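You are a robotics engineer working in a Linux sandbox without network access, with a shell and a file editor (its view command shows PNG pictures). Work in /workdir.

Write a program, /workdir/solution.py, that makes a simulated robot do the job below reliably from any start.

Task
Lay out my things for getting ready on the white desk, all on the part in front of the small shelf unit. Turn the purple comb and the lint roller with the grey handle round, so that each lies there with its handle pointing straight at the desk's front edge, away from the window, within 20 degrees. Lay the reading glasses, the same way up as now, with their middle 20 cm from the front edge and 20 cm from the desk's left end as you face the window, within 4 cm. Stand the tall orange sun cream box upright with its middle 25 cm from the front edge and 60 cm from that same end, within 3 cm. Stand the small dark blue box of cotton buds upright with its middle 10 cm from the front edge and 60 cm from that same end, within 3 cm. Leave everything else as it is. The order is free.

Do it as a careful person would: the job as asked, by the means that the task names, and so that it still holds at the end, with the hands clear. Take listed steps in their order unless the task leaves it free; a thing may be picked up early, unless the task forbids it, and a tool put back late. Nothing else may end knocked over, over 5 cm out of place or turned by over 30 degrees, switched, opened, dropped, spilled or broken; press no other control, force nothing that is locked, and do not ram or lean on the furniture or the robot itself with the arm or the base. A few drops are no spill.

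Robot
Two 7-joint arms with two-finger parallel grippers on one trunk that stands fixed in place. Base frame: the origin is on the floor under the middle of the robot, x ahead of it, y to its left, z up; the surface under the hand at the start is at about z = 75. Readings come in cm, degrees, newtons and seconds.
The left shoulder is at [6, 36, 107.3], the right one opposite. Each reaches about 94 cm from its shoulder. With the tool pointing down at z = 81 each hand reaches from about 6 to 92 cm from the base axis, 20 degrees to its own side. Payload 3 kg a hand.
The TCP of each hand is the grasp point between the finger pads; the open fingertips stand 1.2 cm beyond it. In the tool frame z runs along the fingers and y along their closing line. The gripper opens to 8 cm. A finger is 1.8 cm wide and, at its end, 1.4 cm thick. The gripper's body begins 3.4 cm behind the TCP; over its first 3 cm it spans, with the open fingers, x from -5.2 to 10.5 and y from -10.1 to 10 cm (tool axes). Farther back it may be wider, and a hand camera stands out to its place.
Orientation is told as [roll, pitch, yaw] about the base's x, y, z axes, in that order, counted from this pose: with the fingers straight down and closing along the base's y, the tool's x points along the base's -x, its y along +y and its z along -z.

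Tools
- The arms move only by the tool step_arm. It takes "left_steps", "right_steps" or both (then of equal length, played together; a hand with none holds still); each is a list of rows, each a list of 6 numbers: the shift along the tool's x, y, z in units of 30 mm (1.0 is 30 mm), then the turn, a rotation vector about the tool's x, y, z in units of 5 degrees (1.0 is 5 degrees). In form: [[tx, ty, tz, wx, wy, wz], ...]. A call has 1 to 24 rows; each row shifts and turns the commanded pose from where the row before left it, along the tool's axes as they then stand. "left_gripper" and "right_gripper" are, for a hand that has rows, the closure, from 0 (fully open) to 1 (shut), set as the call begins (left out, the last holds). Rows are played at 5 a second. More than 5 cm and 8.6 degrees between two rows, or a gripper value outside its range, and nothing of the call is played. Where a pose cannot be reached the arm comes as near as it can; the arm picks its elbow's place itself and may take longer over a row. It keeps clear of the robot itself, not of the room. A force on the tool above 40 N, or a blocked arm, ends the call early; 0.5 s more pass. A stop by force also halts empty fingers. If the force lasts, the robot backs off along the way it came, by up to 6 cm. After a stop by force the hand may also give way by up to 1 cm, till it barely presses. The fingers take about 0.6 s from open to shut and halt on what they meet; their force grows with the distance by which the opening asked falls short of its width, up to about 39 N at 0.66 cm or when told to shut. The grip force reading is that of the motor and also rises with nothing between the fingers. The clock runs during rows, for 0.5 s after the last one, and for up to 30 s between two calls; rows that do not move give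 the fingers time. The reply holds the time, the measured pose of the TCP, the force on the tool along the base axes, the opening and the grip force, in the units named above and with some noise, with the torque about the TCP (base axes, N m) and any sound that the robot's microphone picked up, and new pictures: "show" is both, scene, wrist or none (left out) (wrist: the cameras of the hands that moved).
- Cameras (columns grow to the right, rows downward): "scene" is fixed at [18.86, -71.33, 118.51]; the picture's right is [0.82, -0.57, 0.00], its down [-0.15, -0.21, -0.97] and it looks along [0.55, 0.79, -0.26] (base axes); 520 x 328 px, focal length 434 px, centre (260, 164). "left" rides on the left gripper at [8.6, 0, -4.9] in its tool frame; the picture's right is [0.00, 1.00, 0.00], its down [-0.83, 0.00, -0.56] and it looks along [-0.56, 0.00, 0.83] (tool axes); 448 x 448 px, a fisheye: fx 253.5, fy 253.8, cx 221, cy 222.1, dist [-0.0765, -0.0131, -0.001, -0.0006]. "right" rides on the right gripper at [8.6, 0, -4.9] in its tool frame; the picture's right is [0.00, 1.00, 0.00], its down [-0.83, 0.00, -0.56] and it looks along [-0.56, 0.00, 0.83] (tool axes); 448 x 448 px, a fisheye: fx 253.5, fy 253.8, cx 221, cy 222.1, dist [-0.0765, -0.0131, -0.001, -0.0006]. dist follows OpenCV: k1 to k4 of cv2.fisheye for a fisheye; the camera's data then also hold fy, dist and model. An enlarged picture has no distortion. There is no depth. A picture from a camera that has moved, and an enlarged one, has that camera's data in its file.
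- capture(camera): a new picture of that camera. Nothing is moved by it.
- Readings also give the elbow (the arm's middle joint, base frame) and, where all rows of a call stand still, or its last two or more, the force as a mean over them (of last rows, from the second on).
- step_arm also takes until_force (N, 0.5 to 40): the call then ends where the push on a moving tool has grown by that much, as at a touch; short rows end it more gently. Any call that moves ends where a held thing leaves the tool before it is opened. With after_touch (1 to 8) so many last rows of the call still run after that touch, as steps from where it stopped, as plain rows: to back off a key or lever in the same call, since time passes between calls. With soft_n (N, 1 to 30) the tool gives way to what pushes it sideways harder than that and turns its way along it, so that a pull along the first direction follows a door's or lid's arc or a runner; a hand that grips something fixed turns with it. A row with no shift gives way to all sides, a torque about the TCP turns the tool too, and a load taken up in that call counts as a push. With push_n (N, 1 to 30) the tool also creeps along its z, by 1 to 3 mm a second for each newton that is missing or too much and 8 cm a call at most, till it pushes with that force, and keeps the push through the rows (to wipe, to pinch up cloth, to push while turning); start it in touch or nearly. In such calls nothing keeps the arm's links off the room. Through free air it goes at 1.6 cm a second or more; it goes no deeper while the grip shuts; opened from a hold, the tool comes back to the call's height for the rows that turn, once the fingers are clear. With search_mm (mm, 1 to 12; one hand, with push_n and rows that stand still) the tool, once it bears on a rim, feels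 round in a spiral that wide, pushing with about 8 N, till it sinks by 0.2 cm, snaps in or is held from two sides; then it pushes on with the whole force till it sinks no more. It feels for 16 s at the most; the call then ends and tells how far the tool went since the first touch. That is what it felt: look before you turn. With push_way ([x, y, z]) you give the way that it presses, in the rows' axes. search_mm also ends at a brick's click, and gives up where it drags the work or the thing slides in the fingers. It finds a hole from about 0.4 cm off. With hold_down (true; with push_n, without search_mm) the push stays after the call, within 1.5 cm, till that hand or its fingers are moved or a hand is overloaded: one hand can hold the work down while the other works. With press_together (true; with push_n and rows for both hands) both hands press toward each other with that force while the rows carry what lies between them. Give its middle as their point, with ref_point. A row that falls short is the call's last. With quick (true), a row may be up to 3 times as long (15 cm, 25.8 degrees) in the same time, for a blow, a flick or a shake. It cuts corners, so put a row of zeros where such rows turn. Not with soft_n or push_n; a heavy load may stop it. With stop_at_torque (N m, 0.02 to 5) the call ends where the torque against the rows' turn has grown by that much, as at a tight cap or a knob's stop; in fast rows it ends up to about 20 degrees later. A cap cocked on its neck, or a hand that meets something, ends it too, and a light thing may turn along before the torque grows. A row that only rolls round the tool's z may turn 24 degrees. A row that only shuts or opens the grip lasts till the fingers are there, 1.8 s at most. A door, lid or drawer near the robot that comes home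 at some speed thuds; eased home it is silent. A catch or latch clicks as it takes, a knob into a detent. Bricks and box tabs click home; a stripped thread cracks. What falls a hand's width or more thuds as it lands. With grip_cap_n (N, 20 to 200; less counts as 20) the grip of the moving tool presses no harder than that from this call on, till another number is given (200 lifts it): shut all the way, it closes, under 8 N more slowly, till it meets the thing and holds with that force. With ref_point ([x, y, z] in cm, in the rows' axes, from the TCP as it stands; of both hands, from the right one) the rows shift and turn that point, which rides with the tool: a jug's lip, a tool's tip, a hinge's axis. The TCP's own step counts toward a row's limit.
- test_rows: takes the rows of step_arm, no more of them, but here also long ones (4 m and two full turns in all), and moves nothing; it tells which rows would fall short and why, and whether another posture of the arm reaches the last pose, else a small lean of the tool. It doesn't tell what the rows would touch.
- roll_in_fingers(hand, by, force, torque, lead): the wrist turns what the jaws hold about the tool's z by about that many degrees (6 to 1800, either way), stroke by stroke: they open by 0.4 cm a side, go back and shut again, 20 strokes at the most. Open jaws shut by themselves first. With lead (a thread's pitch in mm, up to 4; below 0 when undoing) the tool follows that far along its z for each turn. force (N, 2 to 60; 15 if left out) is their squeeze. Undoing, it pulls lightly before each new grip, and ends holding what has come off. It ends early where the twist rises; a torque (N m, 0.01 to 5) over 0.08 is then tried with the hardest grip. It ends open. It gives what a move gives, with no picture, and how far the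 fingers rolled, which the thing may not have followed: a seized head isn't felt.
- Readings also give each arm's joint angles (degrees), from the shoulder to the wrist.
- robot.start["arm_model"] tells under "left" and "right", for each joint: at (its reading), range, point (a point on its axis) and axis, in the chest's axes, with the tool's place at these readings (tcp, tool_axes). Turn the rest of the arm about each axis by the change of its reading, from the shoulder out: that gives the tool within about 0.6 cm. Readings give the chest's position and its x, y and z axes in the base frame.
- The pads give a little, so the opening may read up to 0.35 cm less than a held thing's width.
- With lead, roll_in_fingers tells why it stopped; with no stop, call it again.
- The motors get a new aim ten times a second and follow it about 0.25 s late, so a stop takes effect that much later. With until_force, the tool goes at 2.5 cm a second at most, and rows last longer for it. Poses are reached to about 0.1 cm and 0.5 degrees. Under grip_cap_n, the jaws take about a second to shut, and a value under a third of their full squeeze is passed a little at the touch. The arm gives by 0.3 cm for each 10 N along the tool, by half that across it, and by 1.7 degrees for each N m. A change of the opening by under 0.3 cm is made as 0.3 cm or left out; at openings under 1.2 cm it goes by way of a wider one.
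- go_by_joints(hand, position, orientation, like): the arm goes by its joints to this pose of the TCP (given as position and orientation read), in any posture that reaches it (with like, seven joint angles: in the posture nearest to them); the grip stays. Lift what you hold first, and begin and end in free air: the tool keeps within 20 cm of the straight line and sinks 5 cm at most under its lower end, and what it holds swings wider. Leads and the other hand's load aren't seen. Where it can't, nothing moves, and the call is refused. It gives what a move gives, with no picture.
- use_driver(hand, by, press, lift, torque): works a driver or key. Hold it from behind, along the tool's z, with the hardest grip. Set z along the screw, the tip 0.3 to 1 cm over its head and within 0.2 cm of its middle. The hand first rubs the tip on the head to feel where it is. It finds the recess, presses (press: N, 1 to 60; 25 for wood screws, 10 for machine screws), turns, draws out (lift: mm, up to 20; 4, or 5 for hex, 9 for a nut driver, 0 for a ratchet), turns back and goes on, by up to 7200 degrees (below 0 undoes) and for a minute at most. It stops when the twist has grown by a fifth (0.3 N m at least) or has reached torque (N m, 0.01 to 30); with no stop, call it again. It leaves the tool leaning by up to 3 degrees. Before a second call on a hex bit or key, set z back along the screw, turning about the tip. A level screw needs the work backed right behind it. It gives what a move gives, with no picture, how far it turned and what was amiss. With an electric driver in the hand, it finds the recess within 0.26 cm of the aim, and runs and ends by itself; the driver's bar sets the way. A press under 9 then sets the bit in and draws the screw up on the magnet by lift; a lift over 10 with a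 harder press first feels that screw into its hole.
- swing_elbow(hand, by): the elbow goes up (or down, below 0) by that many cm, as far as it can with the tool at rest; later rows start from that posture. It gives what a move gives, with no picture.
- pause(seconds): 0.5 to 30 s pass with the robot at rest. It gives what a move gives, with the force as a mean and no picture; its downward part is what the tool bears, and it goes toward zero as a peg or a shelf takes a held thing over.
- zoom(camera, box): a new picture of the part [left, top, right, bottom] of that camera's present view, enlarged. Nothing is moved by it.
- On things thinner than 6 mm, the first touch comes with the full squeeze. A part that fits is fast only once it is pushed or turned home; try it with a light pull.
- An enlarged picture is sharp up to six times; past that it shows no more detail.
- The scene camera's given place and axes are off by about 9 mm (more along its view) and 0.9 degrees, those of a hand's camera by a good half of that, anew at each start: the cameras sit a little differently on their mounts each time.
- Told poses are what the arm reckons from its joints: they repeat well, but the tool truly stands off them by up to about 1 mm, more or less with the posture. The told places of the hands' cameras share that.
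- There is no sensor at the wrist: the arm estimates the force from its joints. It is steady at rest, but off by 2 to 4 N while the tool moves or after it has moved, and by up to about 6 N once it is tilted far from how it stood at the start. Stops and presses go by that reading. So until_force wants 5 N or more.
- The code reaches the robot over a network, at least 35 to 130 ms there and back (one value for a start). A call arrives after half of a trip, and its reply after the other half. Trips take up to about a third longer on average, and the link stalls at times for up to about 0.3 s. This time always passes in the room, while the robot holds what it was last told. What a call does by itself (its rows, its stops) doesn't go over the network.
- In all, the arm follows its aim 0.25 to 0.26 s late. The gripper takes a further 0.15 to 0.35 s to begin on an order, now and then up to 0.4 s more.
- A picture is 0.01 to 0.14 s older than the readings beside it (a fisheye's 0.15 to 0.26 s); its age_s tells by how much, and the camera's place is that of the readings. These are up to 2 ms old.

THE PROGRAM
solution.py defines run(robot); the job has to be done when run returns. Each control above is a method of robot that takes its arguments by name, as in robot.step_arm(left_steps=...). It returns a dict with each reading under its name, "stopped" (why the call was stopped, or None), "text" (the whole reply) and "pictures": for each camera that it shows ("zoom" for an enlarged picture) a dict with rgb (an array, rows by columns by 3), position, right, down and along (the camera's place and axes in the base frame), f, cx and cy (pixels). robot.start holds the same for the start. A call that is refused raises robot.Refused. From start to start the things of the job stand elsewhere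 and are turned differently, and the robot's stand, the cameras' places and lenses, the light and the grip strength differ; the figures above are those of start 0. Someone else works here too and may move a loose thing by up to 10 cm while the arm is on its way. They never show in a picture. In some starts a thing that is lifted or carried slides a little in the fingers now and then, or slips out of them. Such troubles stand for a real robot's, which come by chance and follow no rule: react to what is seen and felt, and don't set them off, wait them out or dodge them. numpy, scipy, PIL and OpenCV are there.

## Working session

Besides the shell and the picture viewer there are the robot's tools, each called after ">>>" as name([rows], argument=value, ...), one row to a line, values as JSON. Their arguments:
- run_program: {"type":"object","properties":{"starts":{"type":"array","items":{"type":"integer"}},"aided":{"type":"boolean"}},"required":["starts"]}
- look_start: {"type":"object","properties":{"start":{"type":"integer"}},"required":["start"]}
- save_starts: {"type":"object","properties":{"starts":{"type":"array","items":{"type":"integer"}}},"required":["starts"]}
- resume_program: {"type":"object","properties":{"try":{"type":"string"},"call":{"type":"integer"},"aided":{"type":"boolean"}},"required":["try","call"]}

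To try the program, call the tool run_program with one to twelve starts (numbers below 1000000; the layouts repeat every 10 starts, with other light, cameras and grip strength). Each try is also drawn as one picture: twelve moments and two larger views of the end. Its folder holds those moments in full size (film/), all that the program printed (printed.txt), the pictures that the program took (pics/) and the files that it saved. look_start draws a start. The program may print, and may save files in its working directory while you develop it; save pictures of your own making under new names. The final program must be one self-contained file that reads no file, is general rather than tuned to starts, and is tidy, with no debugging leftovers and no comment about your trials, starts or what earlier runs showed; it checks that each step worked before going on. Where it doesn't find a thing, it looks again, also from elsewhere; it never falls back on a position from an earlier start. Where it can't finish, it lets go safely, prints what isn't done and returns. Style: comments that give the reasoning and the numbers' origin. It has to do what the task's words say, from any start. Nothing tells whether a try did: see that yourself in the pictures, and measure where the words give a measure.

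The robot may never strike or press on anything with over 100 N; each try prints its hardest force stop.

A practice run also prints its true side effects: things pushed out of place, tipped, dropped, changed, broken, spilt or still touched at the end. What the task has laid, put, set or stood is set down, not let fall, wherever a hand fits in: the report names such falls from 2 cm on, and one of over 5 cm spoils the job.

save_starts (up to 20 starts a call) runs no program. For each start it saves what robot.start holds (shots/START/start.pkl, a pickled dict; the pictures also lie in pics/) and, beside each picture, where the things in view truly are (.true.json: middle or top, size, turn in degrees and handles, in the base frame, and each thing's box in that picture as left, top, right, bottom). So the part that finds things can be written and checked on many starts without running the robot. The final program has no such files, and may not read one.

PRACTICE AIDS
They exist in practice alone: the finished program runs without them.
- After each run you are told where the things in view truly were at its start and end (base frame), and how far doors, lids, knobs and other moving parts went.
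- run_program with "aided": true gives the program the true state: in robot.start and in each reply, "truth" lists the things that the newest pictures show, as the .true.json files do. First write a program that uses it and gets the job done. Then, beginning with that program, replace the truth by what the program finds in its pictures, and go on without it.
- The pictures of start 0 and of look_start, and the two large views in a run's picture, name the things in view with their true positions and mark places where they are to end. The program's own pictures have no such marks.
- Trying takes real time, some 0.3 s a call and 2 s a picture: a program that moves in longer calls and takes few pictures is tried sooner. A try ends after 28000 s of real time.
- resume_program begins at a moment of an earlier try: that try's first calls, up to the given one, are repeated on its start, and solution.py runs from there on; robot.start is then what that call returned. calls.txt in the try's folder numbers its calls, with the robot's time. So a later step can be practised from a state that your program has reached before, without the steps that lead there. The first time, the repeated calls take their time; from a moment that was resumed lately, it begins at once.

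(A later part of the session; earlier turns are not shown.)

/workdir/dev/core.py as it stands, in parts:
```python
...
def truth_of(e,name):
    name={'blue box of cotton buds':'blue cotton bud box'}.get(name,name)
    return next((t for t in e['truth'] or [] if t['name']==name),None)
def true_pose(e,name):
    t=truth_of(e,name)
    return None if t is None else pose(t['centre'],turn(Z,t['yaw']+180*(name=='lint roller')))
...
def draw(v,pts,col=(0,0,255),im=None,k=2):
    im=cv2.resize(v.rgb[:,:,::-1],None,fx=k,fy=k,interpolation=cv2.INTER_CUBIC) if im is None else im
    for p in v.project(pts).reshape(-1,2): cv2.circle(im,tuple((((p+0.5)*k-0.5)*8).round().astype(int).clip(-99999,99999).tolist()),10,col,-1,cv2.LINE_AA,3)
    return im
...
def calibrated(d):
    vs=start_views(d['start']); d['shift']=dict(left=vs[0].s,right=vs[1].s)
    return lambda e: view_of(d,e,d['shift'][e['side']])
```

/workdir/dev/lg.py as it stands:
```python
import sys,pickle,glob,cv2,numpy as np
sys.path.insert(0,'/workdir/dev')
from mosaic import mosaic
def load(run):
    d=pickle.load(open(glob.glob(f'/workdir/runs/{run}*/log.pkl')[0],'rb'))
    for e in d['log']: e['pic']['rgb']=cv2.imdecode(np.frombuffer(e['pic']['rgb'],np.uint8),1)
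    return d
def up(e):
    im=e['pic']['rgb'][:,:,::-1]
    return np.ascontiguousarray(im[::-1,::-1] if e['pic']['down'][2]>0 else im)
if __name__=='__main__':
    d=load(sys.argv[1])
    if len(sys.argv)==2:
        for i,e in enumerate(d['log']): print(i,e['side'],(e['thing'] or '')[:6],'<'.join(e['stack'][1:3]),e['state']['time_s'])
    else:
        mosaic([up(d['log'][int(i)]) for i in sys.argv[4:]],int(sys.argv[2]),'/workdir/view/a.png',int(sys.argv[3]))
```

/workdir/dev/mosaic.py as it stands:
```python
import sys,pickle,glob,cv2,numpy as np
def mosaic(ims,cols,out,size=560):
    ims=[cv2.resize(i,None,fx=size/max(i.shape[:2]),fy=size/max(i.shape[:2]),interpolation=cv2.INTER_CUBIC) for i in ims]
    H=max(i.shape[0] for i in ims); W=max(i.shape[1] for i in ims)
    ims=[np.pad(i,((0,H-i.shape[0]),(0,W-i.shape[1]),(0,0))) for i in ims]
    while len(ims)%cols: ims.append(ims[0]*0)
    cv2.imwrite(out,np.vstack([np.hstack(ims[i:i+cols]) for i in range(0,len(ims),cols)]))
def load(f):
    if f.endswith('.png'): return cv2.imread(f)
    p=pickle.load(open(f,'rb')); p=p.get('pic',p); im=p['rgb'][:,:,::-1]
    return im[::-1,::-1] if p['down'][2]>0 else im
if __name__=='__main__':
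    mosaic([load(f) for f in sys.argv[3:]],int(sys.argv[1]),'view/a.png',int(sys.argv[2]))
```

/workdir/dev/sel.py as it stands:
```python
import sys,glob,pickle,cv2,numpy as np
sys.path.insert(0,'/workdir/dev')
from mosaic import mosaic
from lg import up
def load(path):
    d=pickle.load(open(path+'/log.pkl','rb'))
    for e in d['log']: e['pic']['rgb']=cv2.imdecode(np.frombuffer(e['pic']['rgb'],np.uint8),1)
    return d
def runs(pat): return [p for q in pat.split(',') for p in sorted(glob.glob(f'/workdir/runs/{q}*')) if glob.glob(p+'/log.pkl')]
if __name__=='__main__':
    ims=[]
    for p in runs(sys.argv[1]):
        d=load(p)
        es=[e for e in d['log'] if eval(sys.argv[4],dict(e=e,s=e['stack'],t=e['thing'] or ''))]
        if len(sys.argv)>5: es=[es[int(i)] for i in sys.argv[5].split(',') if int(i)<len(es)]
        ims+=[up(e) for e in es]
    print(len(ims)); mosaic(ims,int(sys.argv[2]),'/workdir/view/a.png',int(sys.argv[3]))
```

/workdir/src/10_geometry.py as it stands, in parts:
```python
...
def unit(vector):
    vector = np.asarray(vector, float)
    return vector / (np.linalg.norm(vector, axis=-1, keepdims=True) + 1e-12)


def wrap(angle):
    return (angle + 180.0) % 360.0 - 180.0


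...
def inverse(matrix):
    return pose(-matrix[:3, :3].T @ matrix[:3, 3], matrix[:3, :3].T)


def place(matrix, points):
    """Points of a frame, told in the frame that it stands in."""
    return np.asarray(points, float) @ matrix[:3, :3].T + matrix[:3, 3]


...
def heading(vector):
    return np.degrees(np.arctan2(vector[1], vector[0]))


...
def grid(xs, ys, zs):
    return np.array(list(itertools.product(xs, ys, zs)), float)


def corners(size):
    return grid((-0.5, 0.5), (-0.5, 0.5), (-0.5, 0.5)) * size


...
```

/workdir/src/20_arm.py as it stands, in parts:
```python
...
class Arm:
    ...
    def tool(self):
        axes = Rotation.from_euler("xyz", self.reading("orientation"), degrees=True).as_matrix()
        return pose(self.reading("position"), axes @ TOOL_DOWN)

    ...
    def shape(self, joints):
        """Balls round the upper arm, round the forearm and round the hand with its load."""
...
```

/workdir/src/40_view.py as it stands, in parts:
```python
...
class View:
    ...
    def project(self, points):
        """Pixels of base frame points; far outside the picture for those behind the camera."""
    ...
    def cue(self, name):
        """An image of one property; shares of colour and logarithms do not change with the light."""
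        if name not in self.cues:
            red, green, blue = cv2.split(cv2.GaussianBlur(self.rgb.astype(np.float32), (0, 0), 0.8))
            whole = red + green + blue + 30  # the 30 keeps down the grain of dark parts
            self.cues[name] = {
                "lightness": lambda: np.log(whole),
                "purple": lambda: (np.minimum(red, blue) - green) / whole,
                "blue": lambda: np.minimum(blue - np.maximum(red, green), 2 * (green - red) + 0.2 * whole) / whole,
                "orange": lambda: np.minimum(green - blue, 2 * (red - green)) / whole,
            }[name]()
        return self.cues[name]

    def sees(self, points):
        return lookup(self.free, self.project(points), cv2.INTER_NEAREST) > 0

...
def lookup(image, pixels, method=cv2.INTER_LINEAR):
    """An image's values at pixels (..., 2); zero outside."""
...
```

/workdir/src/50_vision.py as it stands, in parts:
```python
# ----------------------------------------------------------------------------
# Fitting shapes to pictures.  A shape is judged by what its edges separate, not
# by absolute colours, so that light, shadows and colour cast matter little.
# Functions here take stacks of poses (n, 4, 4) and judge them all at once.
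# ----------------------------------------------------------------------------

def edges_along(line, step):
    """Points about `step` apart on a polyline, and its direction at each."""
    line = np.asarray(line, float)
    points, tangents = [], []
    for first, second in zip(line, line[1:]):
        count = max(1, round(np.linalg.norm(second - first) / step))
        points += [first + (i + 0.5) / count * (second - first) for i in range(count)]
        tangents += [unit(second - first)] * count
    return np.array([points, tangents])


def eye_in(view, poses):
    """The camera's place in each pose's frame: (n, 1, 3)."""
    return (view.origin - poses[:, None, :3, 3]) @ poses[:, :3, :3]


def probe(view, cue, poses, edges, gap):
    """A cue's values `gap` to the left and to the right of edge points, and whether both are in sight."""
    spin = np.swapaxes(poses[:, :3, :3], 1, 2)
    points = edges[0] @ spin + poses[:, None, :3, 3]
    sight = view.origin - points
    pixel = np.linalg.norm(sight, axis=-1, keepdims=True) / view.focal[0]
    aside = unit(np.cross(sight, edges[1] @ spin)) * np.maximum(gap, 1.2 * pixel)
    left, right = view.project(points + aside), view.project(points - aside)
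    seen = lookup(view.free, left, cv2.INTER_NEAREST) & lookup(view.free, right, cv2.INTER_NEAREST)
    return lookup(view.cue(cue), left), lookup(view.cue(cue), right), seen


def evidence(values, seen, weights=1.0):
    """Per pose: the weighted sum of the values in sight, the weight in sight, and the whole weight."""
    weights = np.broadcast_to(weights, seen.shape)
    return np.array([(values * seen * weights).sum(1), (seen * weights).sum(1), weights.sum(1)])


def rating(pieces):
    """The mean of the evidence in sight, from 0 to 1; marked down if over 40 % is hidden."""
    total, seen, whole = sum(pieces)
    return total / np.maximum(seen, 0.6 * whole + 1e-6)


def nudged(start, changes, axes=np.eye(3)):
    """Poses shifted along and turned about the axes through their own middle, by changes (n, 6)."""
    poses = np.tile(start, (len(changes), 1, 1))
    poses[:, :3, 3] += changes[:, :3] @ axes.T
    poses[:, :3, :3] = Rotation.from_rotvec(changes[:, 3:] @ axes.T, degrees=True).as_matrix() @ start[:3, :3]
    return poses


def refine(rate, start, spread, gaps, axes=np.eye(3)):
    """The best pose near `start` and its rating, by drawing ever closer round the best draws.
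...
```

View /workdir/view/a.png

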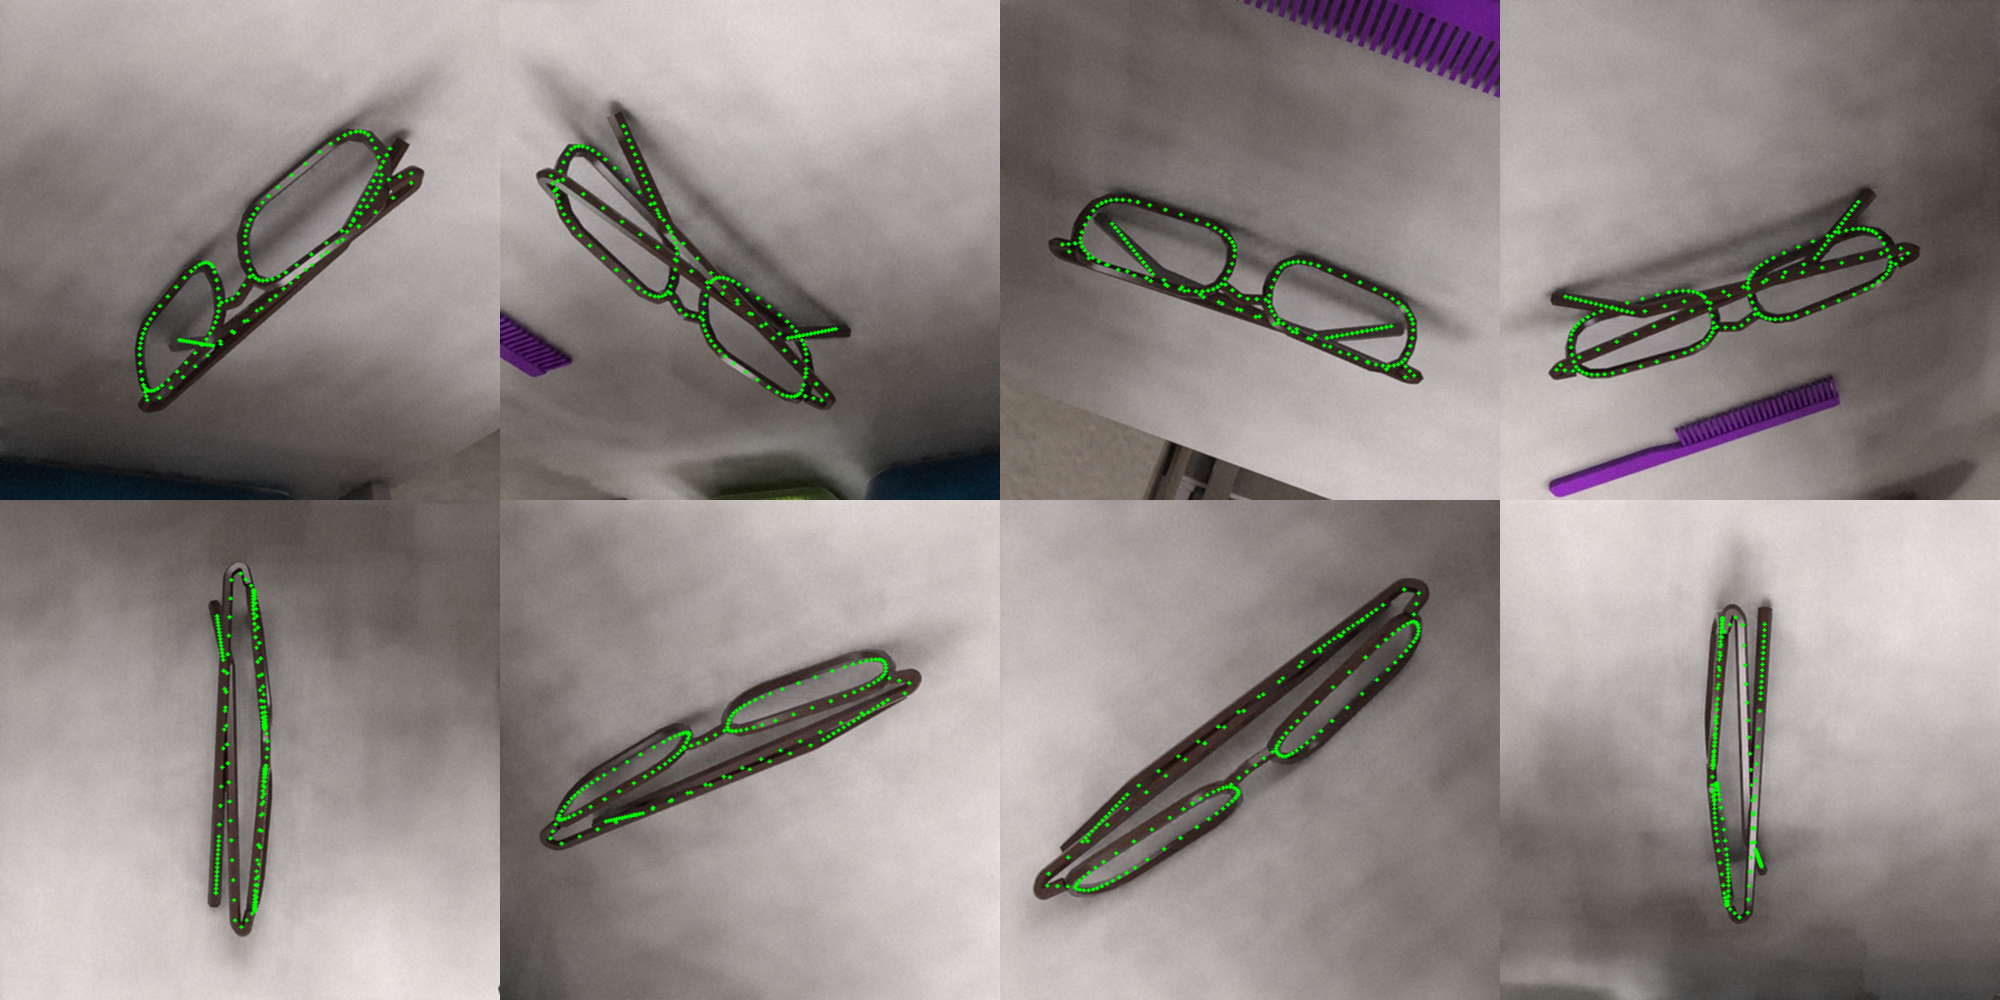

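```bash
cd /workdir && python3 dev/sel.py 006_start11,006_start13,008_start28 6 330 "'glasses' in t" 0,1,2,3,4,5
```

```text
12
```

View /workdir/view/a.png

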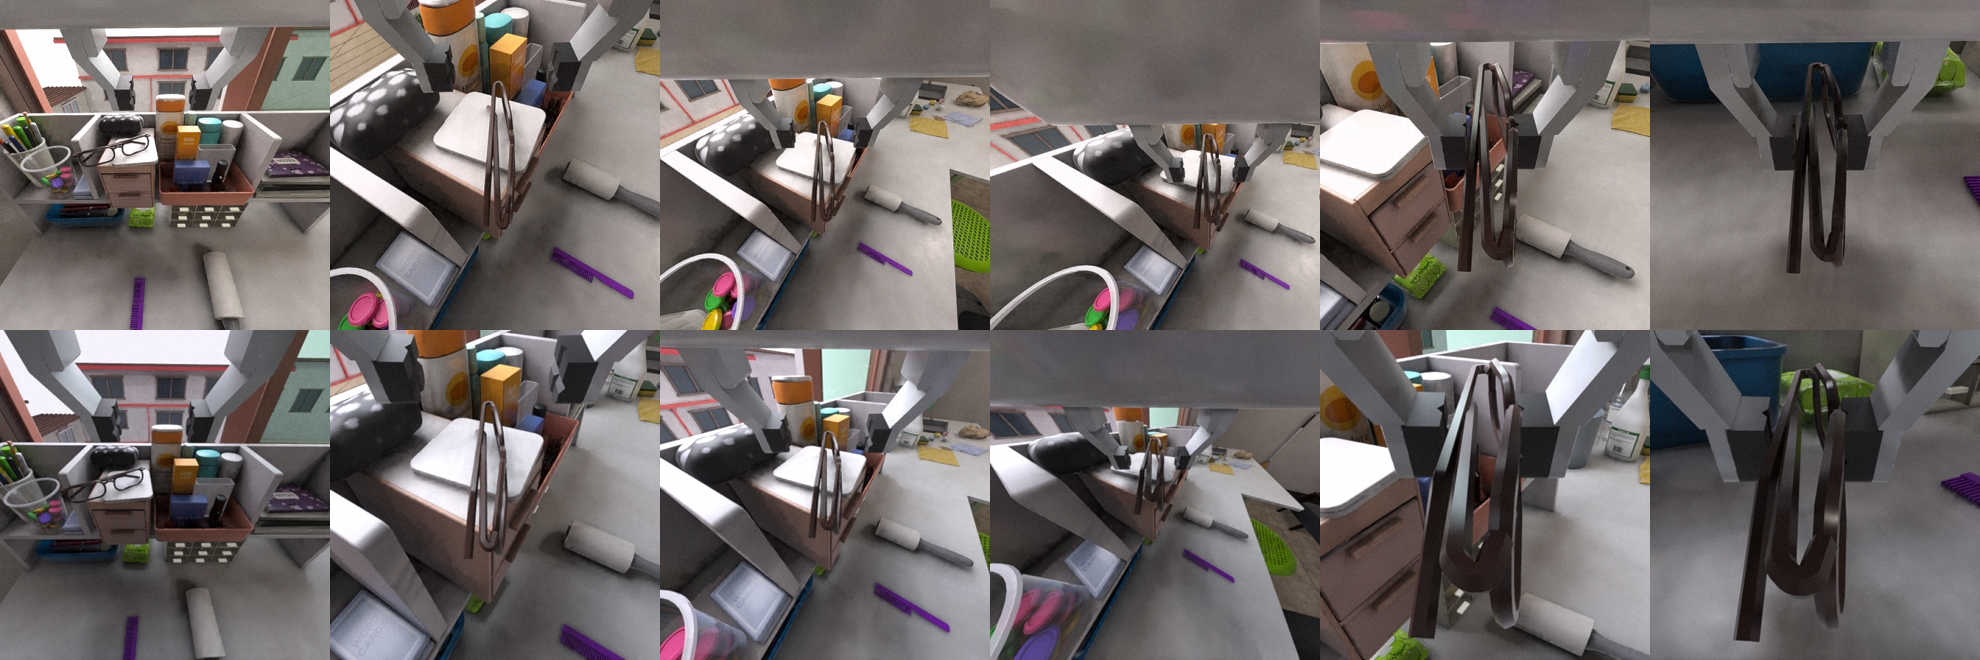

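```bash
cd /workdir && python3 - <<'EOF'
p='src/50_vision.py'; s=open(p).read()
a=s.index("def probe("); b=s.index("def evidence(")
s=s[:a]+'''def probe(view, cue, poses, edges, gap, parts=(1, -1)):
    """A cue's values beside edge points, at these parts of `gap` to the left, and what is in sight."""
    spin = np.swapaxes(poses[:, :3, :3], 1, 2)
    points = edges[0] @ spin + poses[:, None, :3, 3]
    sight = view.origin - points
    pixel = np.linalg.norm(sight, axis=-1, keepdims=True) / view.focal[0]
    aside = unit(np.cross(sight, edges[1] @ spin)) * np.maximum(gap, 1.2 * pixel)
    left, right = view.project(points + aside), view.project(points - aside)
    seen = lookup(view.free, left, cv2.INTER_NEAREST) & lookup(view.free, right, cv2.INTER_NEAREST)
    return *(lookup(view.cue(cue), right + (1 + part) / 2 * (left - right)) for part in parts), seen


'''+s[b:]
open(p,'w').write(s)
open('src/55_shapes.py','w').write('''# ----------------------------------------------------------------------------
# What the things look like, each in its own frame; the measures were taken from
# enlarged pictures.  Every function gives the evidence for a stack of poses.
# ----------------------------------------------------------------------------

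# Anticlockwise: teeth, neck, handle and back.
COMB_OUTLINE = edges_along([(x, y, 0) for x, y in (
    (-7.0, -1.1), (0.35, -1.1), (0.35, 0.3), (1.8, -0.08), (6.8, -0.08), (6.8, 1.17), (-7.0, 1.2), (-7.0, -1.1))], 0.7)


def comb_evidence(view, poses, gap):
    """Purple inside the outline and not outside."""
    left, right, seen = probe(view, "purple", poses, COMB_OUTLINE, min(gap, 0.7))
    face = np.sign(eye_in(view, poses)[..., 2])  # seen from beneath, the outline runs clockwise
    across = 1 + np.abs(COMB_OUTLINE[1, :, 1])   # the few edges across it fix its place lengthwise
    return evidence(np.tanh(face * (left - right) / 0.05), seen, across)


ROLL_RADIUS, ROLL_ENDS = 2.55, (-10.95, -0.95)
ROLLER_HANDLE = np.array([(0.3, 1.15), (2.0, 1.15), (6.5, 1.45), (8.0, 1.45), (10.0, 1.3)]).T  # x and radius
ROLLER_TIP = 11.0


def roller_evidence(view, poses, gap):
    """The outline of a body of revolution.

    White and grey on a white desk with shadows, an edge may be of either sign;
    only the handle is always darker than the roll.
    """
    toward = unit(eye_in(view, poses) * (0, 1, 1))
    beside = np.cross(toward, X)

    def edge_steps(along, radius, angles, crosswise):
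        angles = np.radians(np.broadcast_to(angles, np.shape(along)))[:, None]
        outward = np.cos(angles) * toward + np.sin(angles) * beside
        points = along[:, None] * X + np.reshape(radius, (-1, 1)) * outward
        tangents = np.cross(X, outward) if crosswise else X + 0 * outward
        left, right, seen = probe(view, "lightness", poses, (points, tangents), gap)
        return left - right, seen

    roll, handle = np.repeat(np.linspace(-10.3, -1.6, 7), 2), np.repeat(np.linspace(0.3, 9.8, 9), 2)
    arc = np.linspace(-65, 65, 7)
    pieces = [(edge_steps(roll, ROLL_RADIUS, np.tile((90, -90), 7), False), 1.0),
              (edge_steps(handle, np.interp(handle, *ROLLER_HANDLE), np.tile((90, -90), 9), False), 1.0),
              (edge_steps(np.full(7, ROLL_ENDS[0]), ROLL_RADIUS, arc, True), 1.0),
              (edge_steps(np.full(1, ROLLER_TIP), 0.0, 0, True), 2.0)]
    total = sum(evidence(np.tanh(np.abs(step) / 0.12), seen, weight) for (step, seen), weight in pieces)
    step, seen = edge_steps(np.full(7, ROLL_ENDS[1]), ROLL_RADIUS, arc, True)
    return total + evidence(np.tanh(step / 0.12), seen, 1.5)


def glasses_wires():
    """Middle lines of rims, bridge and folded temples; the lenses face -y."""
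    rim = [(0.7, 0.4), (1.1, 1.05), (2.0, 1.32), (4.4, 1.32), (5.3, 1.05), (5.7, 0.4)]
    rim += [(x, -z) for x, z in rim[::-1]] + rim[:1]
    half = [[(x, 0.08 * x - 0.97, z) for x, z in rim], [(0, -0.95, 0.93), (0.8, -0.9, 0.6)],
            [(5.6, -0.5, 0.87), (6.3, 0.1, 0.88), (-3.0, 0.68, 0.35), (-5.45, 0.92, -1.3)]]
    return np.concatenate([edges_along(np.multiply(line, (side, 1, 1)), 0.8) for side in (1, -1) for line in half], 1)


GLASSES_WIRES = glasses_wires()
WIRE_RADIUS = 0.18


def glasses_evidence(view, poses, gap):
    """A dark wire with something lighter on both sides; a coarse gap lets the wire be a little off."""
    across = np.linspace(-0.5, 0.5, 1 + 2 * int(gap / 0.3) + 2)[1:-1] * 2 * gap / (gap + WIRE_RADIUS)
    left, right, *middle, seen = probe(view, "lightness", poses, GLASSES_WIRES, gap + WIRE_RADIUS, (1, -1, *across))
    wire = np.min(middle, 0)
    return evidence((np.tanh((left - wire) / 0.25) + np.tanh((right - wire) / 0.25)) / 2, seen)


def box_edges(size):
    """Edge points, their directions, and the normals of the faces to their left and right."""
    rows = []
    for first, second, one, two in itertools.product(range(3), range(3), (1, -1), (1, -1)):
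        if first < second:
            left, right = one * np.eye(3)[first], two * np.eye(3)[second]
            along = np.cross(left, right)
            count = int(np.abs(along) @ size / 1.5) + 3
            rows += [(((left + right) / 2 + along * ((i + 0.5) / count - 0.5)) * size, along, left, right)
                     for i in range(count)]
    return np.swapaxes(rows, 0, 1)


def box_evidence(view, poses, gap, edges, colour, lowest):
    """The box's colour inside its outline and not outside, counted above the height `lowest`."""
    sight = eye_in(view, poses) - edges[0]
    left_shows, right_shows = (sight * edges[2]).sum(-1) > 0, (sight * edges[3]).sum(-1) > 0
    inside = 1.0 * left_shows - right_shows
    above = poses[:, 2, :3] @ edges[0].T + poses[:, 2, 3:] > lowest
    left, right, seen = probe(view, colour, poses, edges, gap)
    return evidence(np.tanh(inside * (left - right) / 0.06), seen, np.abs(inside) * above)


''')
EOF
cat > dev/t10.py <<'EOF'
exec(open('/workdir/dev/core.py').read())
import time
which=sys.argv[1]
OE=box_edges(np.array([4.2,2.8,14.2])); BE=box_edges(np.array([7.2,2.6,7.8]))
name,fn,size=dict(comb=('purple comb',comb_evidence,(14,2.4,.4)),roller=('lint roller',roller_evidence,(21.7,5,5)),glasses=('reading glasses',glasses_evidence,(13,2.3,2.9)),
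  blue=('blue box of cotton buds',lambda v,p,g:box_evidence(v,p,g,BE,'blue',95 if p[0,2,3]>90 else 0),(7.2,2.6,7.8)),
  orange=('orange sun cream box',lambda v,p,g:box_evidence(v,p,g,OE,'orange',95 if p[0,2,3]>90 else 0),(4.2,2.8,14.2)))[which]
rng=np.random.default_rng(0); rows={}; bad=[]
for p in runs(sys.argv[2]):
    d=load(p); V=calibrated(d); seenk={}
    for i,e in enumerate(d['log']):
        if e['side']=='scene': continue
        t=truth_of(e,name)
        if t is None or t.get('tilt',0)>1.5: continue
        if not (e['thing']==name or 'survey' in e['stack'] or e['thing'] is None or ('locate' in e['stack'] and which in('blue','orange'))): continue
        if 'calibrate' in e['stack'] or 'watch' in e['stack']: continue
        T=true_pose(e,name); v=V(e)
        foot=t['foot_top_z'][0]
        if min(abs(foot-z) for z in (75,90.4,102.5))>0.15: continue
        if v.sees(place(T,corners(np.array(size))*0.8)).mean()<0.5: continue
        rate=lambda P,g: rating([fn(v,P,g)])
        S=nudged(T,rng.normal(0,1,(1,6))*(0.6,0.6,0,0,0,3))[0]
        t0=time.time(); r,F=refine(rate,S,(0.9,0.9,0,0,0,4),(0.6,0.3,0.15)); t0=time.time()-t0
        err=place(inverse(T),F[:3,3]); ya=wrap(heading(F[:3,0])-heading(T[:3,0]))
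        dist=np.linalg.norm(v.origin-T[:3,3]); tcp=np.linalg.norm(v.tool[:3,3]-T[:3,3])
        key=('shelf' if foot>80 else 'desk', 'far' if dist>30 else 'tcp>9' if tcp>9 else 'tcp>4.5' if tcp>4.5 else 'at')
        rows.setdefault(key,[]).append((r,err[0],err[1],ya,t0))
        bad.append((np.linalg.norm(err[:2])/max(dist,15)*15+abs(ya)/8+(1-r),p[-11:],i,r,err,ya,v,F))
for k,r in sorted(rows.items()):
    r=np.array(r); print(k,len(r),'rating min %.2f med %.2f'%(r[:,0].min(),np.median(r[:,0])),'err mean',r[:,1:4].mean(0),'sd',r[:,1:4].std(0),'max',abs(r[:,1:4]).max(0),'t %.2f'%r[:,4].mean())
bad.sort(key=lambda b:-b[0]); ims=[]
for b in bad[:8]:
    print(b[1:6]); pts=dict(comb=COMB_OUTLINE[0],glasses=GLASSES_WIRES[0],blue=BE[0],orange=OE[0]).get(which,grid((-10.95,-0.95,11),(-2.55,0,2.55),(0,)))
    ims.append(draw(b[6],place(b[7],pts),(0,255,0),k=1))
mosaic(ims,4,'view/a.png',448)
EOF
for w in comb roller; do python3 dev/t10.py $w 005,006,008; done
```

```text
('desk', 'at') 9 rating min 0.92 med 0.99 err mean [-0.   -0.01 -0.14] sd [0.09 0.05 0.48] max [0.24 0.09 0.86] t 0.02
('desk', 'far') 14 rating min 0.77 med 0.81 err mean [ 0.15  0.01 -0.46] sd [0.23 0.22 0.51] max [0.82 0.54 1.59] t 0.02
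('desk', 'tcp>4.5') 8 rating min 0.93 med 0.95 err mean [ 0.04  0.   -0.09] sd [0.11 0.07 0.52] max [0.21 0.17 0.95] t 0.02
('desk', 'tcp>9') 15 rating min 0.96 med 0.99 err mean [ 0.07 -0.01 -0.06] sd [0.15 0.11 0.45] max [0.3  0.28 0.96] t 0.02
('006_start12', 0, np.float64(0.7931934268710195), array([ 0.19, -0.16, -0.  ]), np.float64(-1.5871267959845738))
('008_start12', 0, np.float64(0.7667017164439098), array([ 0.12, -0.23, -0.  ]), np.float64(-0.8847600282066423))
('/005_start0', 0, np.float64(0.7839140123754104), array([0.23, 0.54, 0.  ]), np.float64(0.08157646567073584))
('006_start11', 0, np.float64(0.879870372598185), array([ 0.82, -0.14, -0.  ]), np.float64(0.21463179992912274))
('006_start16', 9, np.float64(0.9926531284732233), array([ 0.23,  0.23, -0.  ]), np.float64(-0.956645834802373))
('006_start16', 10, np.float64(0.9790918989777718), array([ 0.16,  0.17, -0.  ]), np.float64(-0.9465078250471208))
('006_start12', 13, np.float64(0.8040227474813552), array([ 0.21, -0.2 , -0.  ]), np.float64(-0.6623553050597479))
('008_start28', 0, np.float64(0.8301394449543766), array([0.25, 0.34, 0.  ]), np.float64(-0.3501704278514808))
('desk', 'at') 5 rating min 0.54 med 0.71 err mean [ 0.47  0.08 -0.96] sd [0.8  0.06 0.87] max [1.72 0.19 2.34] t 0.03
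('desk', 'far') 13 rating min 0.41 med 0.48 err mean [-0.43  0.52 -0.33] sd [1.01 1.15 5.44] max [ 1.79  2.78 14.16] t 0.04
('desk', 'tcp>4.5') 5 rating min 0.47 med 0.50 err mean [-0.57  0.56  4.37] sd [1.45 0.71 5.29] max [ 2.36  1.47 12.19] t 0.03
('desk', 'tcp>9') 11 rating min 0.42 med 0.80 err mean [-0.13 -0.03  0.26] sd [0.88 0.56 1.16] max [2.27 1.54 3.01] t 0.03
('006_start12', 3, np.float64(0.46671091001685505), array([-2.36,  1.47, -0.  ]), np.float64(12.185825131862458))
('006_start14', 3, np.float64(0.48703724798838516), array([-1.9 ,  1.38, -0.  ]), np.float64(9.29733266493605))
('008_start14', 0, np.float64(0.5319872259442667), array([-0.57,  2.78,  0.  ]), np.float64(-14.157653915032967))
('006_start14', 2, np.float64(0.5501920482030945), array([-2.27,  0.99, -0.  ]), np.float64(-3.012412181705457))
('006_start11', 4, np.float64(0.5416338950661677), array([ 1.72, -0.02, -0.  ]), np.float64(-2.340030447395918))
('006_start16', 0, np.float64(0.5158325577091462), array([-1.38,  2.34,  0.  ]), np.float64(-6.986644282113701))
('006_start15', 2, np.float64(0.41539287784145873), array([-1.24, -1.54,  0.  ]), np.float64(0.7683891950727855))
('008_start29', 0, np.float64(0.4465909533708998), array([-0.76,  1.15,  0.  ]), np.float64(7.8392976617192005))
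```

View /workdir/view/a.png

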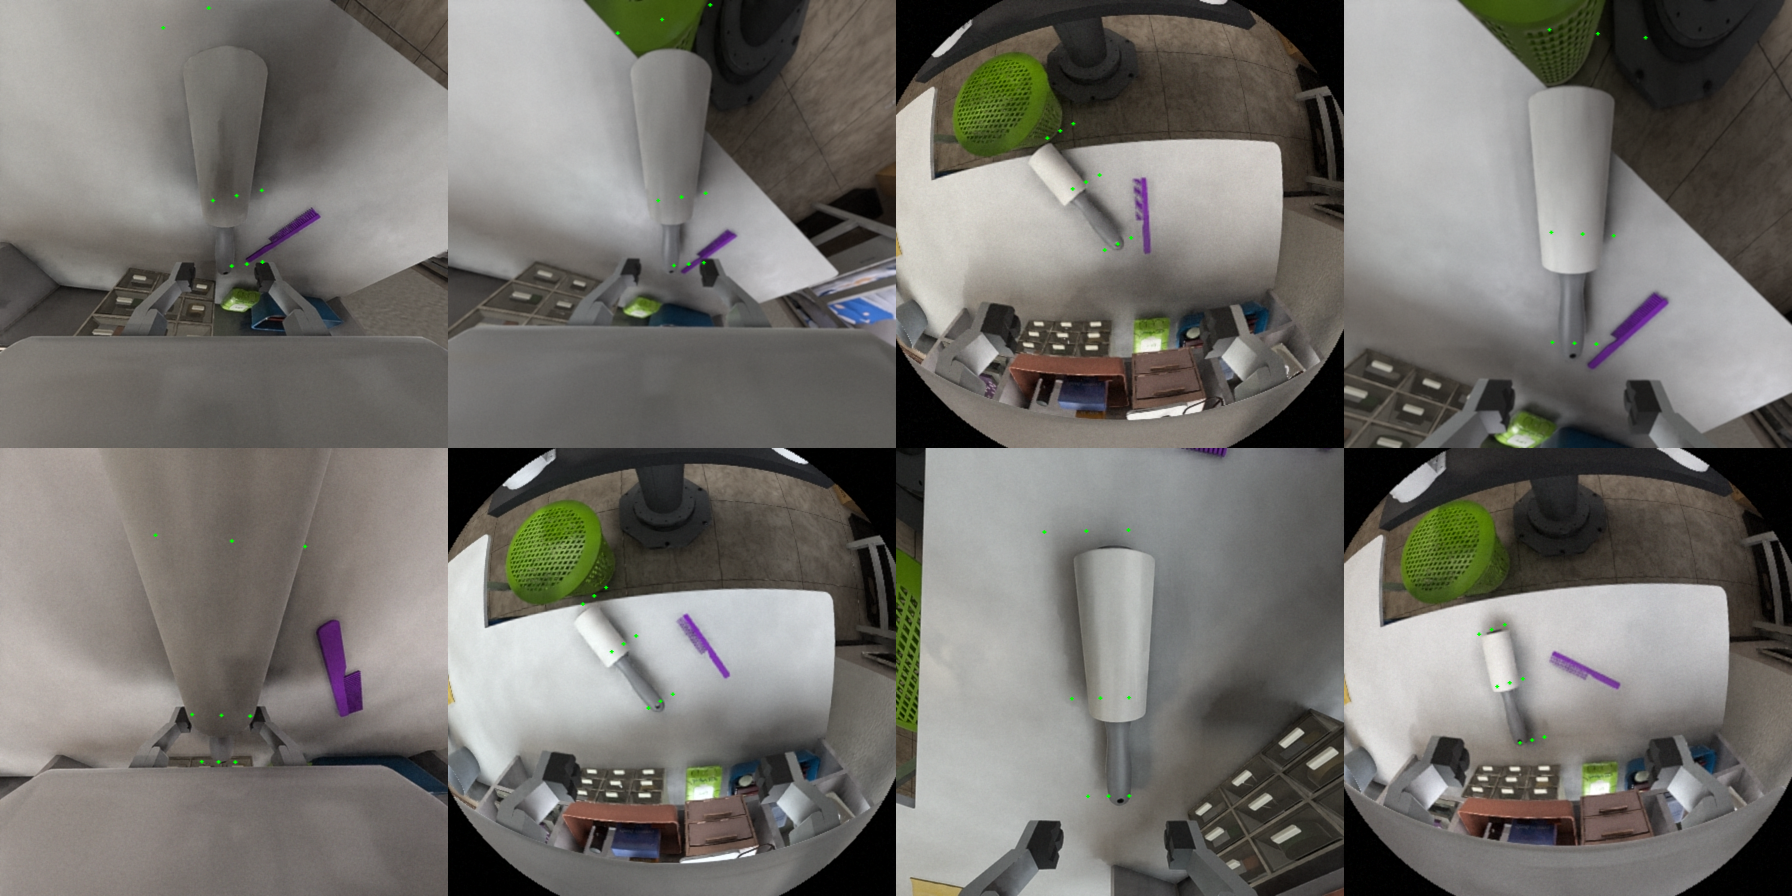

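```bash
cd /workdir && sed -i 's/return total + evidence(np.tanh(step \/ 0.12), seen, 1.5)/return total + evidence(np.tanh(-step \/ 0.12), seen, 1.5)/' src/55_shapes.py && sed -i "s/print(b\[1:6\]); /print(b[1:3],'%.2f'%b[3],b[4],'%.1f'%b[5]) if len(ims)<4 else 0; /" dev/t10.py && for w in roller glasses blue orange; do echo $w; python3 dev/t10.py $w 005,006,008; cp view/a.png view/a_$w.png; done
```

```text
roller
('desk', 'at') 5 rating min 0.39 med 0.69 err mean [ 0.46  0.05 -1.2 ] sd [1.71 0.09 1.12] max [3.06 0.21 2.49] t 0.03
('desk', 'far') 13 rating min 0.72 med 0.78 err mean [ 0.04 -0.01 -0.18] sd [0.19 0.34 1.11] max [0.46 1.03 2.4 ] t 0.04
('desk', 'tcp>4.5') 5 rating min 0.21 med 0.50 err mean [-0.02  0.12 -0.6 ] sd [1.22 0.57 4.  ] max [2.09 0.94 7.17] t 0.03
('desk', 'tcp>9') 11 rating min 0.70 med 0.89 err mean [0.07 0.04 0.5 ] sd [0.14 0.13 0.71] max [0.28 0.31 2.27] t 0.03
('006_start11', 4) 0.39 [ 3.06 -0.07 -0.  ] -2.3
('/005_start0', 3) 0.46 [-2.09  0.45  0.  ] 5.4
('006_start11', 3) 0.21 [1.75 0.94 0.  ] -1.2
('/005_start0', 4) 0.76 [-1.88 -0.   -0.  ] 0.5
glasses
('desk', 'tcp>9') 6 rating min 0.46 med 0.61 err mean [0.25 0.06 0.75] sd [0.45 0.07 0.8 ] max [1.11 0.18 1.92] t 0.03
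('shelf', 'at') 14 rating min 0.20 med 0.38 err mean [-1.12  0.03 -2.12] sd [1.09 0.34 4.19] max [ 2.63  1.1  13.73] t 0.02
('shelf', 'tcp>4.5') 7 rating min 0.44 med 0.53 err mean [-1.41  0.08 -3.21] sd [1.   0.08 1.49] max [2.6  0.17 5.46] t 0.02
('shelf', 'tcp>9') 7 rating min 0.61 med 0.65 err mean [-0.09 -0.11  0.52] sd [0.06 0.27 0.49] max [0.2  0.55 1.34] t 0.02
('/005_start0', 17) 0.31 [-2.22 -1.1   0.  ] -13.7
('006_start12', 23) 0.33 [-2.63  0.2   0.  ] -1.6
('/005_start0', 16) 0.47 [-2.17  0.08  0.  ] -5.1
('006_start15', 17) 0.40 [-2.33  0.18  0.  ] -2.7
blue
('desk', 'tcp>9') 11 rating min 0.71 med 0.74 err mean [ 0.01  0.2  -0.8 ] sd [0.1  0.08 0.61] max [0.21 0.43 1.64] t 0.03
('shelf', 'at') 12 rating min 0.93 med 0.95 err mean [-0.04  0.17 -0.25] sd [0.09 0.08 0.71] max [0.25 0.31 1.44] t 0.03
('shelf', 'far') 36 rating min 0.00 med 0.91 err mean [-0.59 -1.82 -5.36] sd [0.78 2.66 6.53] max [ 4.28  6.7  23.95] t 0.03
('shelf', 'tcp>4.5') 30 rating min 0.81 med 0.95 err mean [-0.08  0.03 -1.29] sd [0.09 0.17 0.89] max [0.24 0.39 2.93] t 0.03
('008_start12', 0) 0.38 [-0.65 -5.84  0.  ] -24.0
('006_start13', 0) 0.42 [-0.89 -5.17 -0.  ] -18.3
('008_start27', 0) 0.60 [-0.77 -5.76 -0.  ] -18.2
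('008_start14', 0) 0.39 [-0.79 -5.42  0.  ] -16.9
orange
('desk', 'far') 7 rating min 0.55 med 0.65 err mean [0.1  0.06 1.63] sd [0.23 0.26 2.39] max [0.49 0.64 5.4 ] t 0.05
('desk', 'tcp>4.5') 1 rating min 0.99 med 0.99 err mean [-0.03  0.22  3.21] sd [0. 0. 0.] max [0.03 0.22 3.21] t 0.04
('desk', 'tcp>9') 11 rating min 0.36 med 0.70 err mean [-0.02  0.32  0.06] sd [0.13 0.3  1.12] max [0.28 1.14 2.45] t 0.04
('shelf', 'far') 34 rating min 0.54 med 0.67 err mean [-0.1  -0.44 -4.3 ] sd [0.4  1.59 7.5 ] max [ 1.03  3.37 15.24] t 0.04
('shelf', 'tcp>4.5') 19 rating min 0.87 med 0.94 err mean [0.07 0.16 0.61] sd [0.1  0.09 1.22] max [0.2  0.29 2.67] t 0.03
('shelf', 'tcp>9') 17 rating min 0.60 med 0.93 err mean [ 0.03  0.22 -0.73] sd [0.12 0.13 3.03] max [0.22 0.59 7.42] t 0.04
('/005_start0', 21) 0.56 [0.05 1.94 0.  ] 12.7
('008_start14', 1) 0.59 [-0.03  1.25  0.  ] 15.2
('008_start20', 1) 0.56 [-0.32 -2.75  0.  ] -9.4
('008_start14', 10) 0.69 [-1.03 -3.37 -0.  ] -7.3
```

View /workdir/view/a_orange.png

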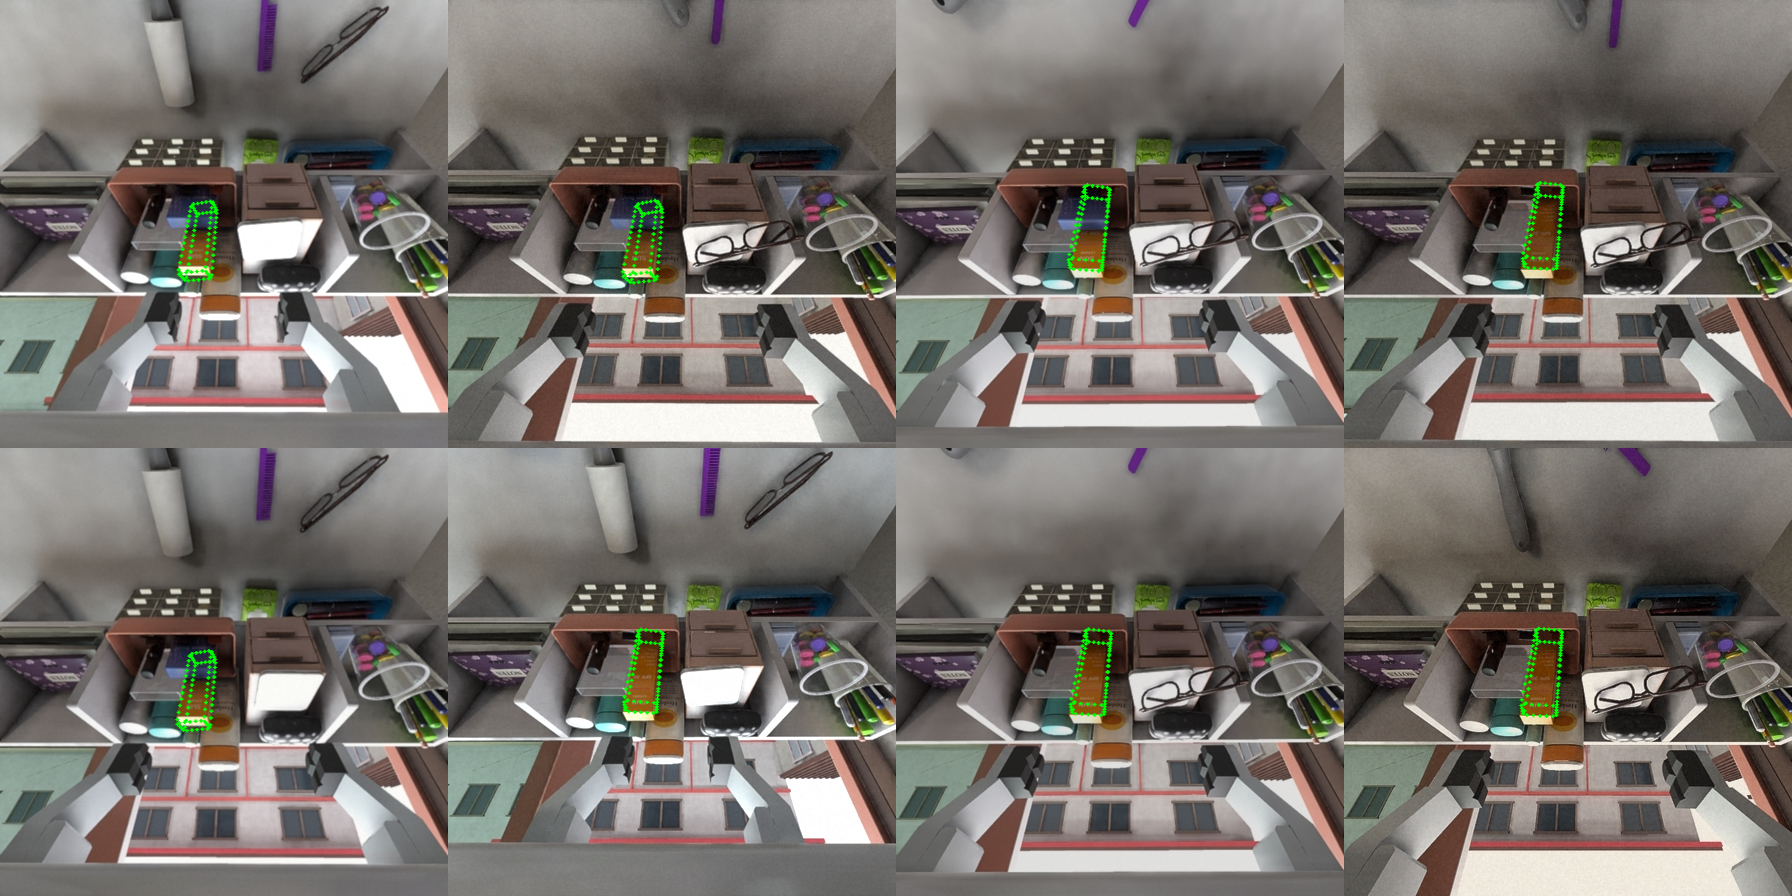

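```bash
cd /workdir && python3 - <<'EOF'
p='src/40_view.py'; s=open(p).read()
s=s.replace('np.minimum(green - blue, 2 * (red - green)) / whole','np.minimum(green - blue, 2 * (red - green) + 0.15 * whole) / whole')
open(p,'w').write(s)
p='src/55_shapes.py'; s=open(p).read()
s=s.replace('''    return evidence(np.tanh(inside * (left - right) / 0.06), seen, np.abs(inside) * above)
''','''    outline = evidence(np.tanh(inside * (left - right) / 0.06), seen, np.abs(inside) * above)
    coloured = np.clip(np.minimum(left, right) / 0.05, 0, 1)
    left, right, seen = probe(view, "lightness", poses, edges, gap)
    creases = left_shows & right_shows & above
    return outline + evidence(coloured * np.tanh(np.abs(left - right) / 0.15), seen, 0.6 * creases)
''').replace('''"""The box's colour inside its outline and not outside, counted above the height `lowest`."""''','''"""The box's colour inside its outline and not outside, and a change of shade at its creases.

    Only what is above the height `lowest` counts.
    """''')
open(p,'w').write(s)
p='dev/t10.py'; s=open(p).read()
s=s.replace("if 'calibrate' in","if 'survey' in e['stack'] and which not in ('comb','roller'): continue\n        if e['thing'] is None and t['centre'][2]>90: continue\n        if 'calibrate' in")
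open(p,'w').write(s)
EOF
for w in blue orange; do echo $w; python3 dev/t10.py $w 005,006,008; cp view/a.png view/a_$w.png; done
```

```text
blue
('desk', 'tcp>9') 11 rating min 0.74 med 0.76 err mean [ 0.01  0.2  -0.76] sd [0.1  0.08 0.62] max [0.21 0.43 1.66] t 0.05
('shelf', 'at') 12 rating min 0.93 med 0.95 err mean [-0.05  0.18 -0.46] sd [0.09 0.08 0.8 ] max [0.25 0.33 2.24] t 0.05
('shelf', 'far') 23 rating min 0.80 med 0.85 err mean [-0.21 -0.09 -2.27] sd [0.17 0.27 6.03] max [0.5  0.54 8.9 ] t 0.05
('shelf', 'tcp>4.5') 30 rating min 0.81 med 0.94 err mean [-0.07  0.05 -0.76] sd [0.09 0.16 0.88] max [0.24 0.4  2.71] t 0.05
('006_start15', 22) 0.84 [-0.23 -0.54 -0.  ] -8.4
('008_start20', 1) 0.86 [-0.12 -0.22 -0.  ] -8.9
('006_start11', 14) 0.88 [ 0.01 -0.42  0.  ] -8.4
('008_start28', 1) 0.88 [-0.18 -0.39  0.  ] -8.3
orange
('desk', 'far') 7 rating min 0.52 med 0.60 err mean [0.08 0.02 2.48] sd [0.18 0.28 1.45] max [0.4  0.66 5.21] t 0.08
('desk', 'tcp>4.5') 1 rating min 0.99 med 0.99 err mean [-0.03  0.23  3.13] sd [0. 0. 0.] max [0.03 0.23 3.13] t 0.09
('desk', 'tcp>9') 11 rating min 0.61 med 0.68 err mean [-0.01  0.24  0.12] sd [0.09 0.16 1.44] max [0.15 0.49 3.11] t 0.06
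('shelf', 'far') 34 rating min 0.46 med 0.62 err mean [-0.13 -0.86 -6.79] sd [0.4  1.64 2.96] max [0.86 3.69 9.49] t 0.06
('shelf', 'tcp>4.5') 19 rating min 0.88 med 0.95 err mean [0.05 0.16 0.34] sd [0.1  0.08 0.88] max [0.19 0.3  2.11] t 0.06
('shelf', 'tcp>9') 17 rating min 0.50 med 0.93 err mean [ 0.    0.15 -1.39] sd [0.13 0.12 2.68] max [0.21 0.46 4.77] t 0.06
('008_start20', 1) 0.50 [-0.44 -2.84 -0.  ] -9.2
('008_start28', 10) 0.72 [-0.76 -3.37 -0.  ] -8.1
('006_start11', 29) 0.78 [-0.64 -3.69 -0.  ] -7.9
('/005_start0', 21) 0.48 [ 0.01  2.54 -0.  ] 9.2
```

```bash
cd /workdir && cat > dev/t11.py <<'EOF'
exec(open('/workdir/dev/core.py').read())
OE=box_edges(np.array([4.2,2.8,14.2])); name='orange sun cream box'
ims=[]
for p,i in (('008_start28',10),('006_start11',29),('006_start12',-2),('006_start13',-2),('006_start13',-1)):
    d=load('runs/'+p); V=calibrated(d); e=d['log'][i]; v=V(e); T=true_pose(e,name)
    rate=lambda P,g: rating([box_evidence(v,P,g,OE,'orange',95 if T[2,3]>90 else 0)])
    print(refine(rate,T,(0.2,0.2,0,0,0,1),(0.3,0.15))[0], place(inverse(T),refine(rate,T,(0.2,0.2,0,0,0,1),(0.3,0.15))[1][:3,3]))
    q=v.project(place(T,corners(np.array([4.2,2.8,14.2])))); c=(q.min(0)+q.max(0))/2; h=np.ptp(q,axis=0).max()*0.65; k=200/h
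    M=np.array([[k,0,200-k*c[0]],[0,k,200-k*c[1]]])
    a=cv2.warpAffine(v.rgb[:,:,::-1].copy(),M,(400,400),flags=cv2.INTER_CUBIC)
    b=cv2.cvtColor(cv2.warpAffine(np.clip(v.cue('orange')*800+60,0,255).astype(np.uint8),M,(400,400)),cv2.COLOR_GRAY2BGR)
    for x in q: cv2.circle(b,tuple((M@[*x,1]).astype(int).tolist()),2,(0,0,255),-1)
    ims.append(np.vstack([a,b]))
cv2.imwrite('view/a.png',np.hstack(ims))
EOF
python3 dev/t11.py
```

```text
0.6073182365127204 [ 0.21 -0.26 -0.  ]
0.6768962118276626 [ 0.22 -1.1   0.  ]
0.6567794317931597 [0.11 0.32 0.  ]
0.6138302993621445 [0.06 0.04 0.  ]
0.4638866940480303 [-0.43 -0.14 -0.  ]
```

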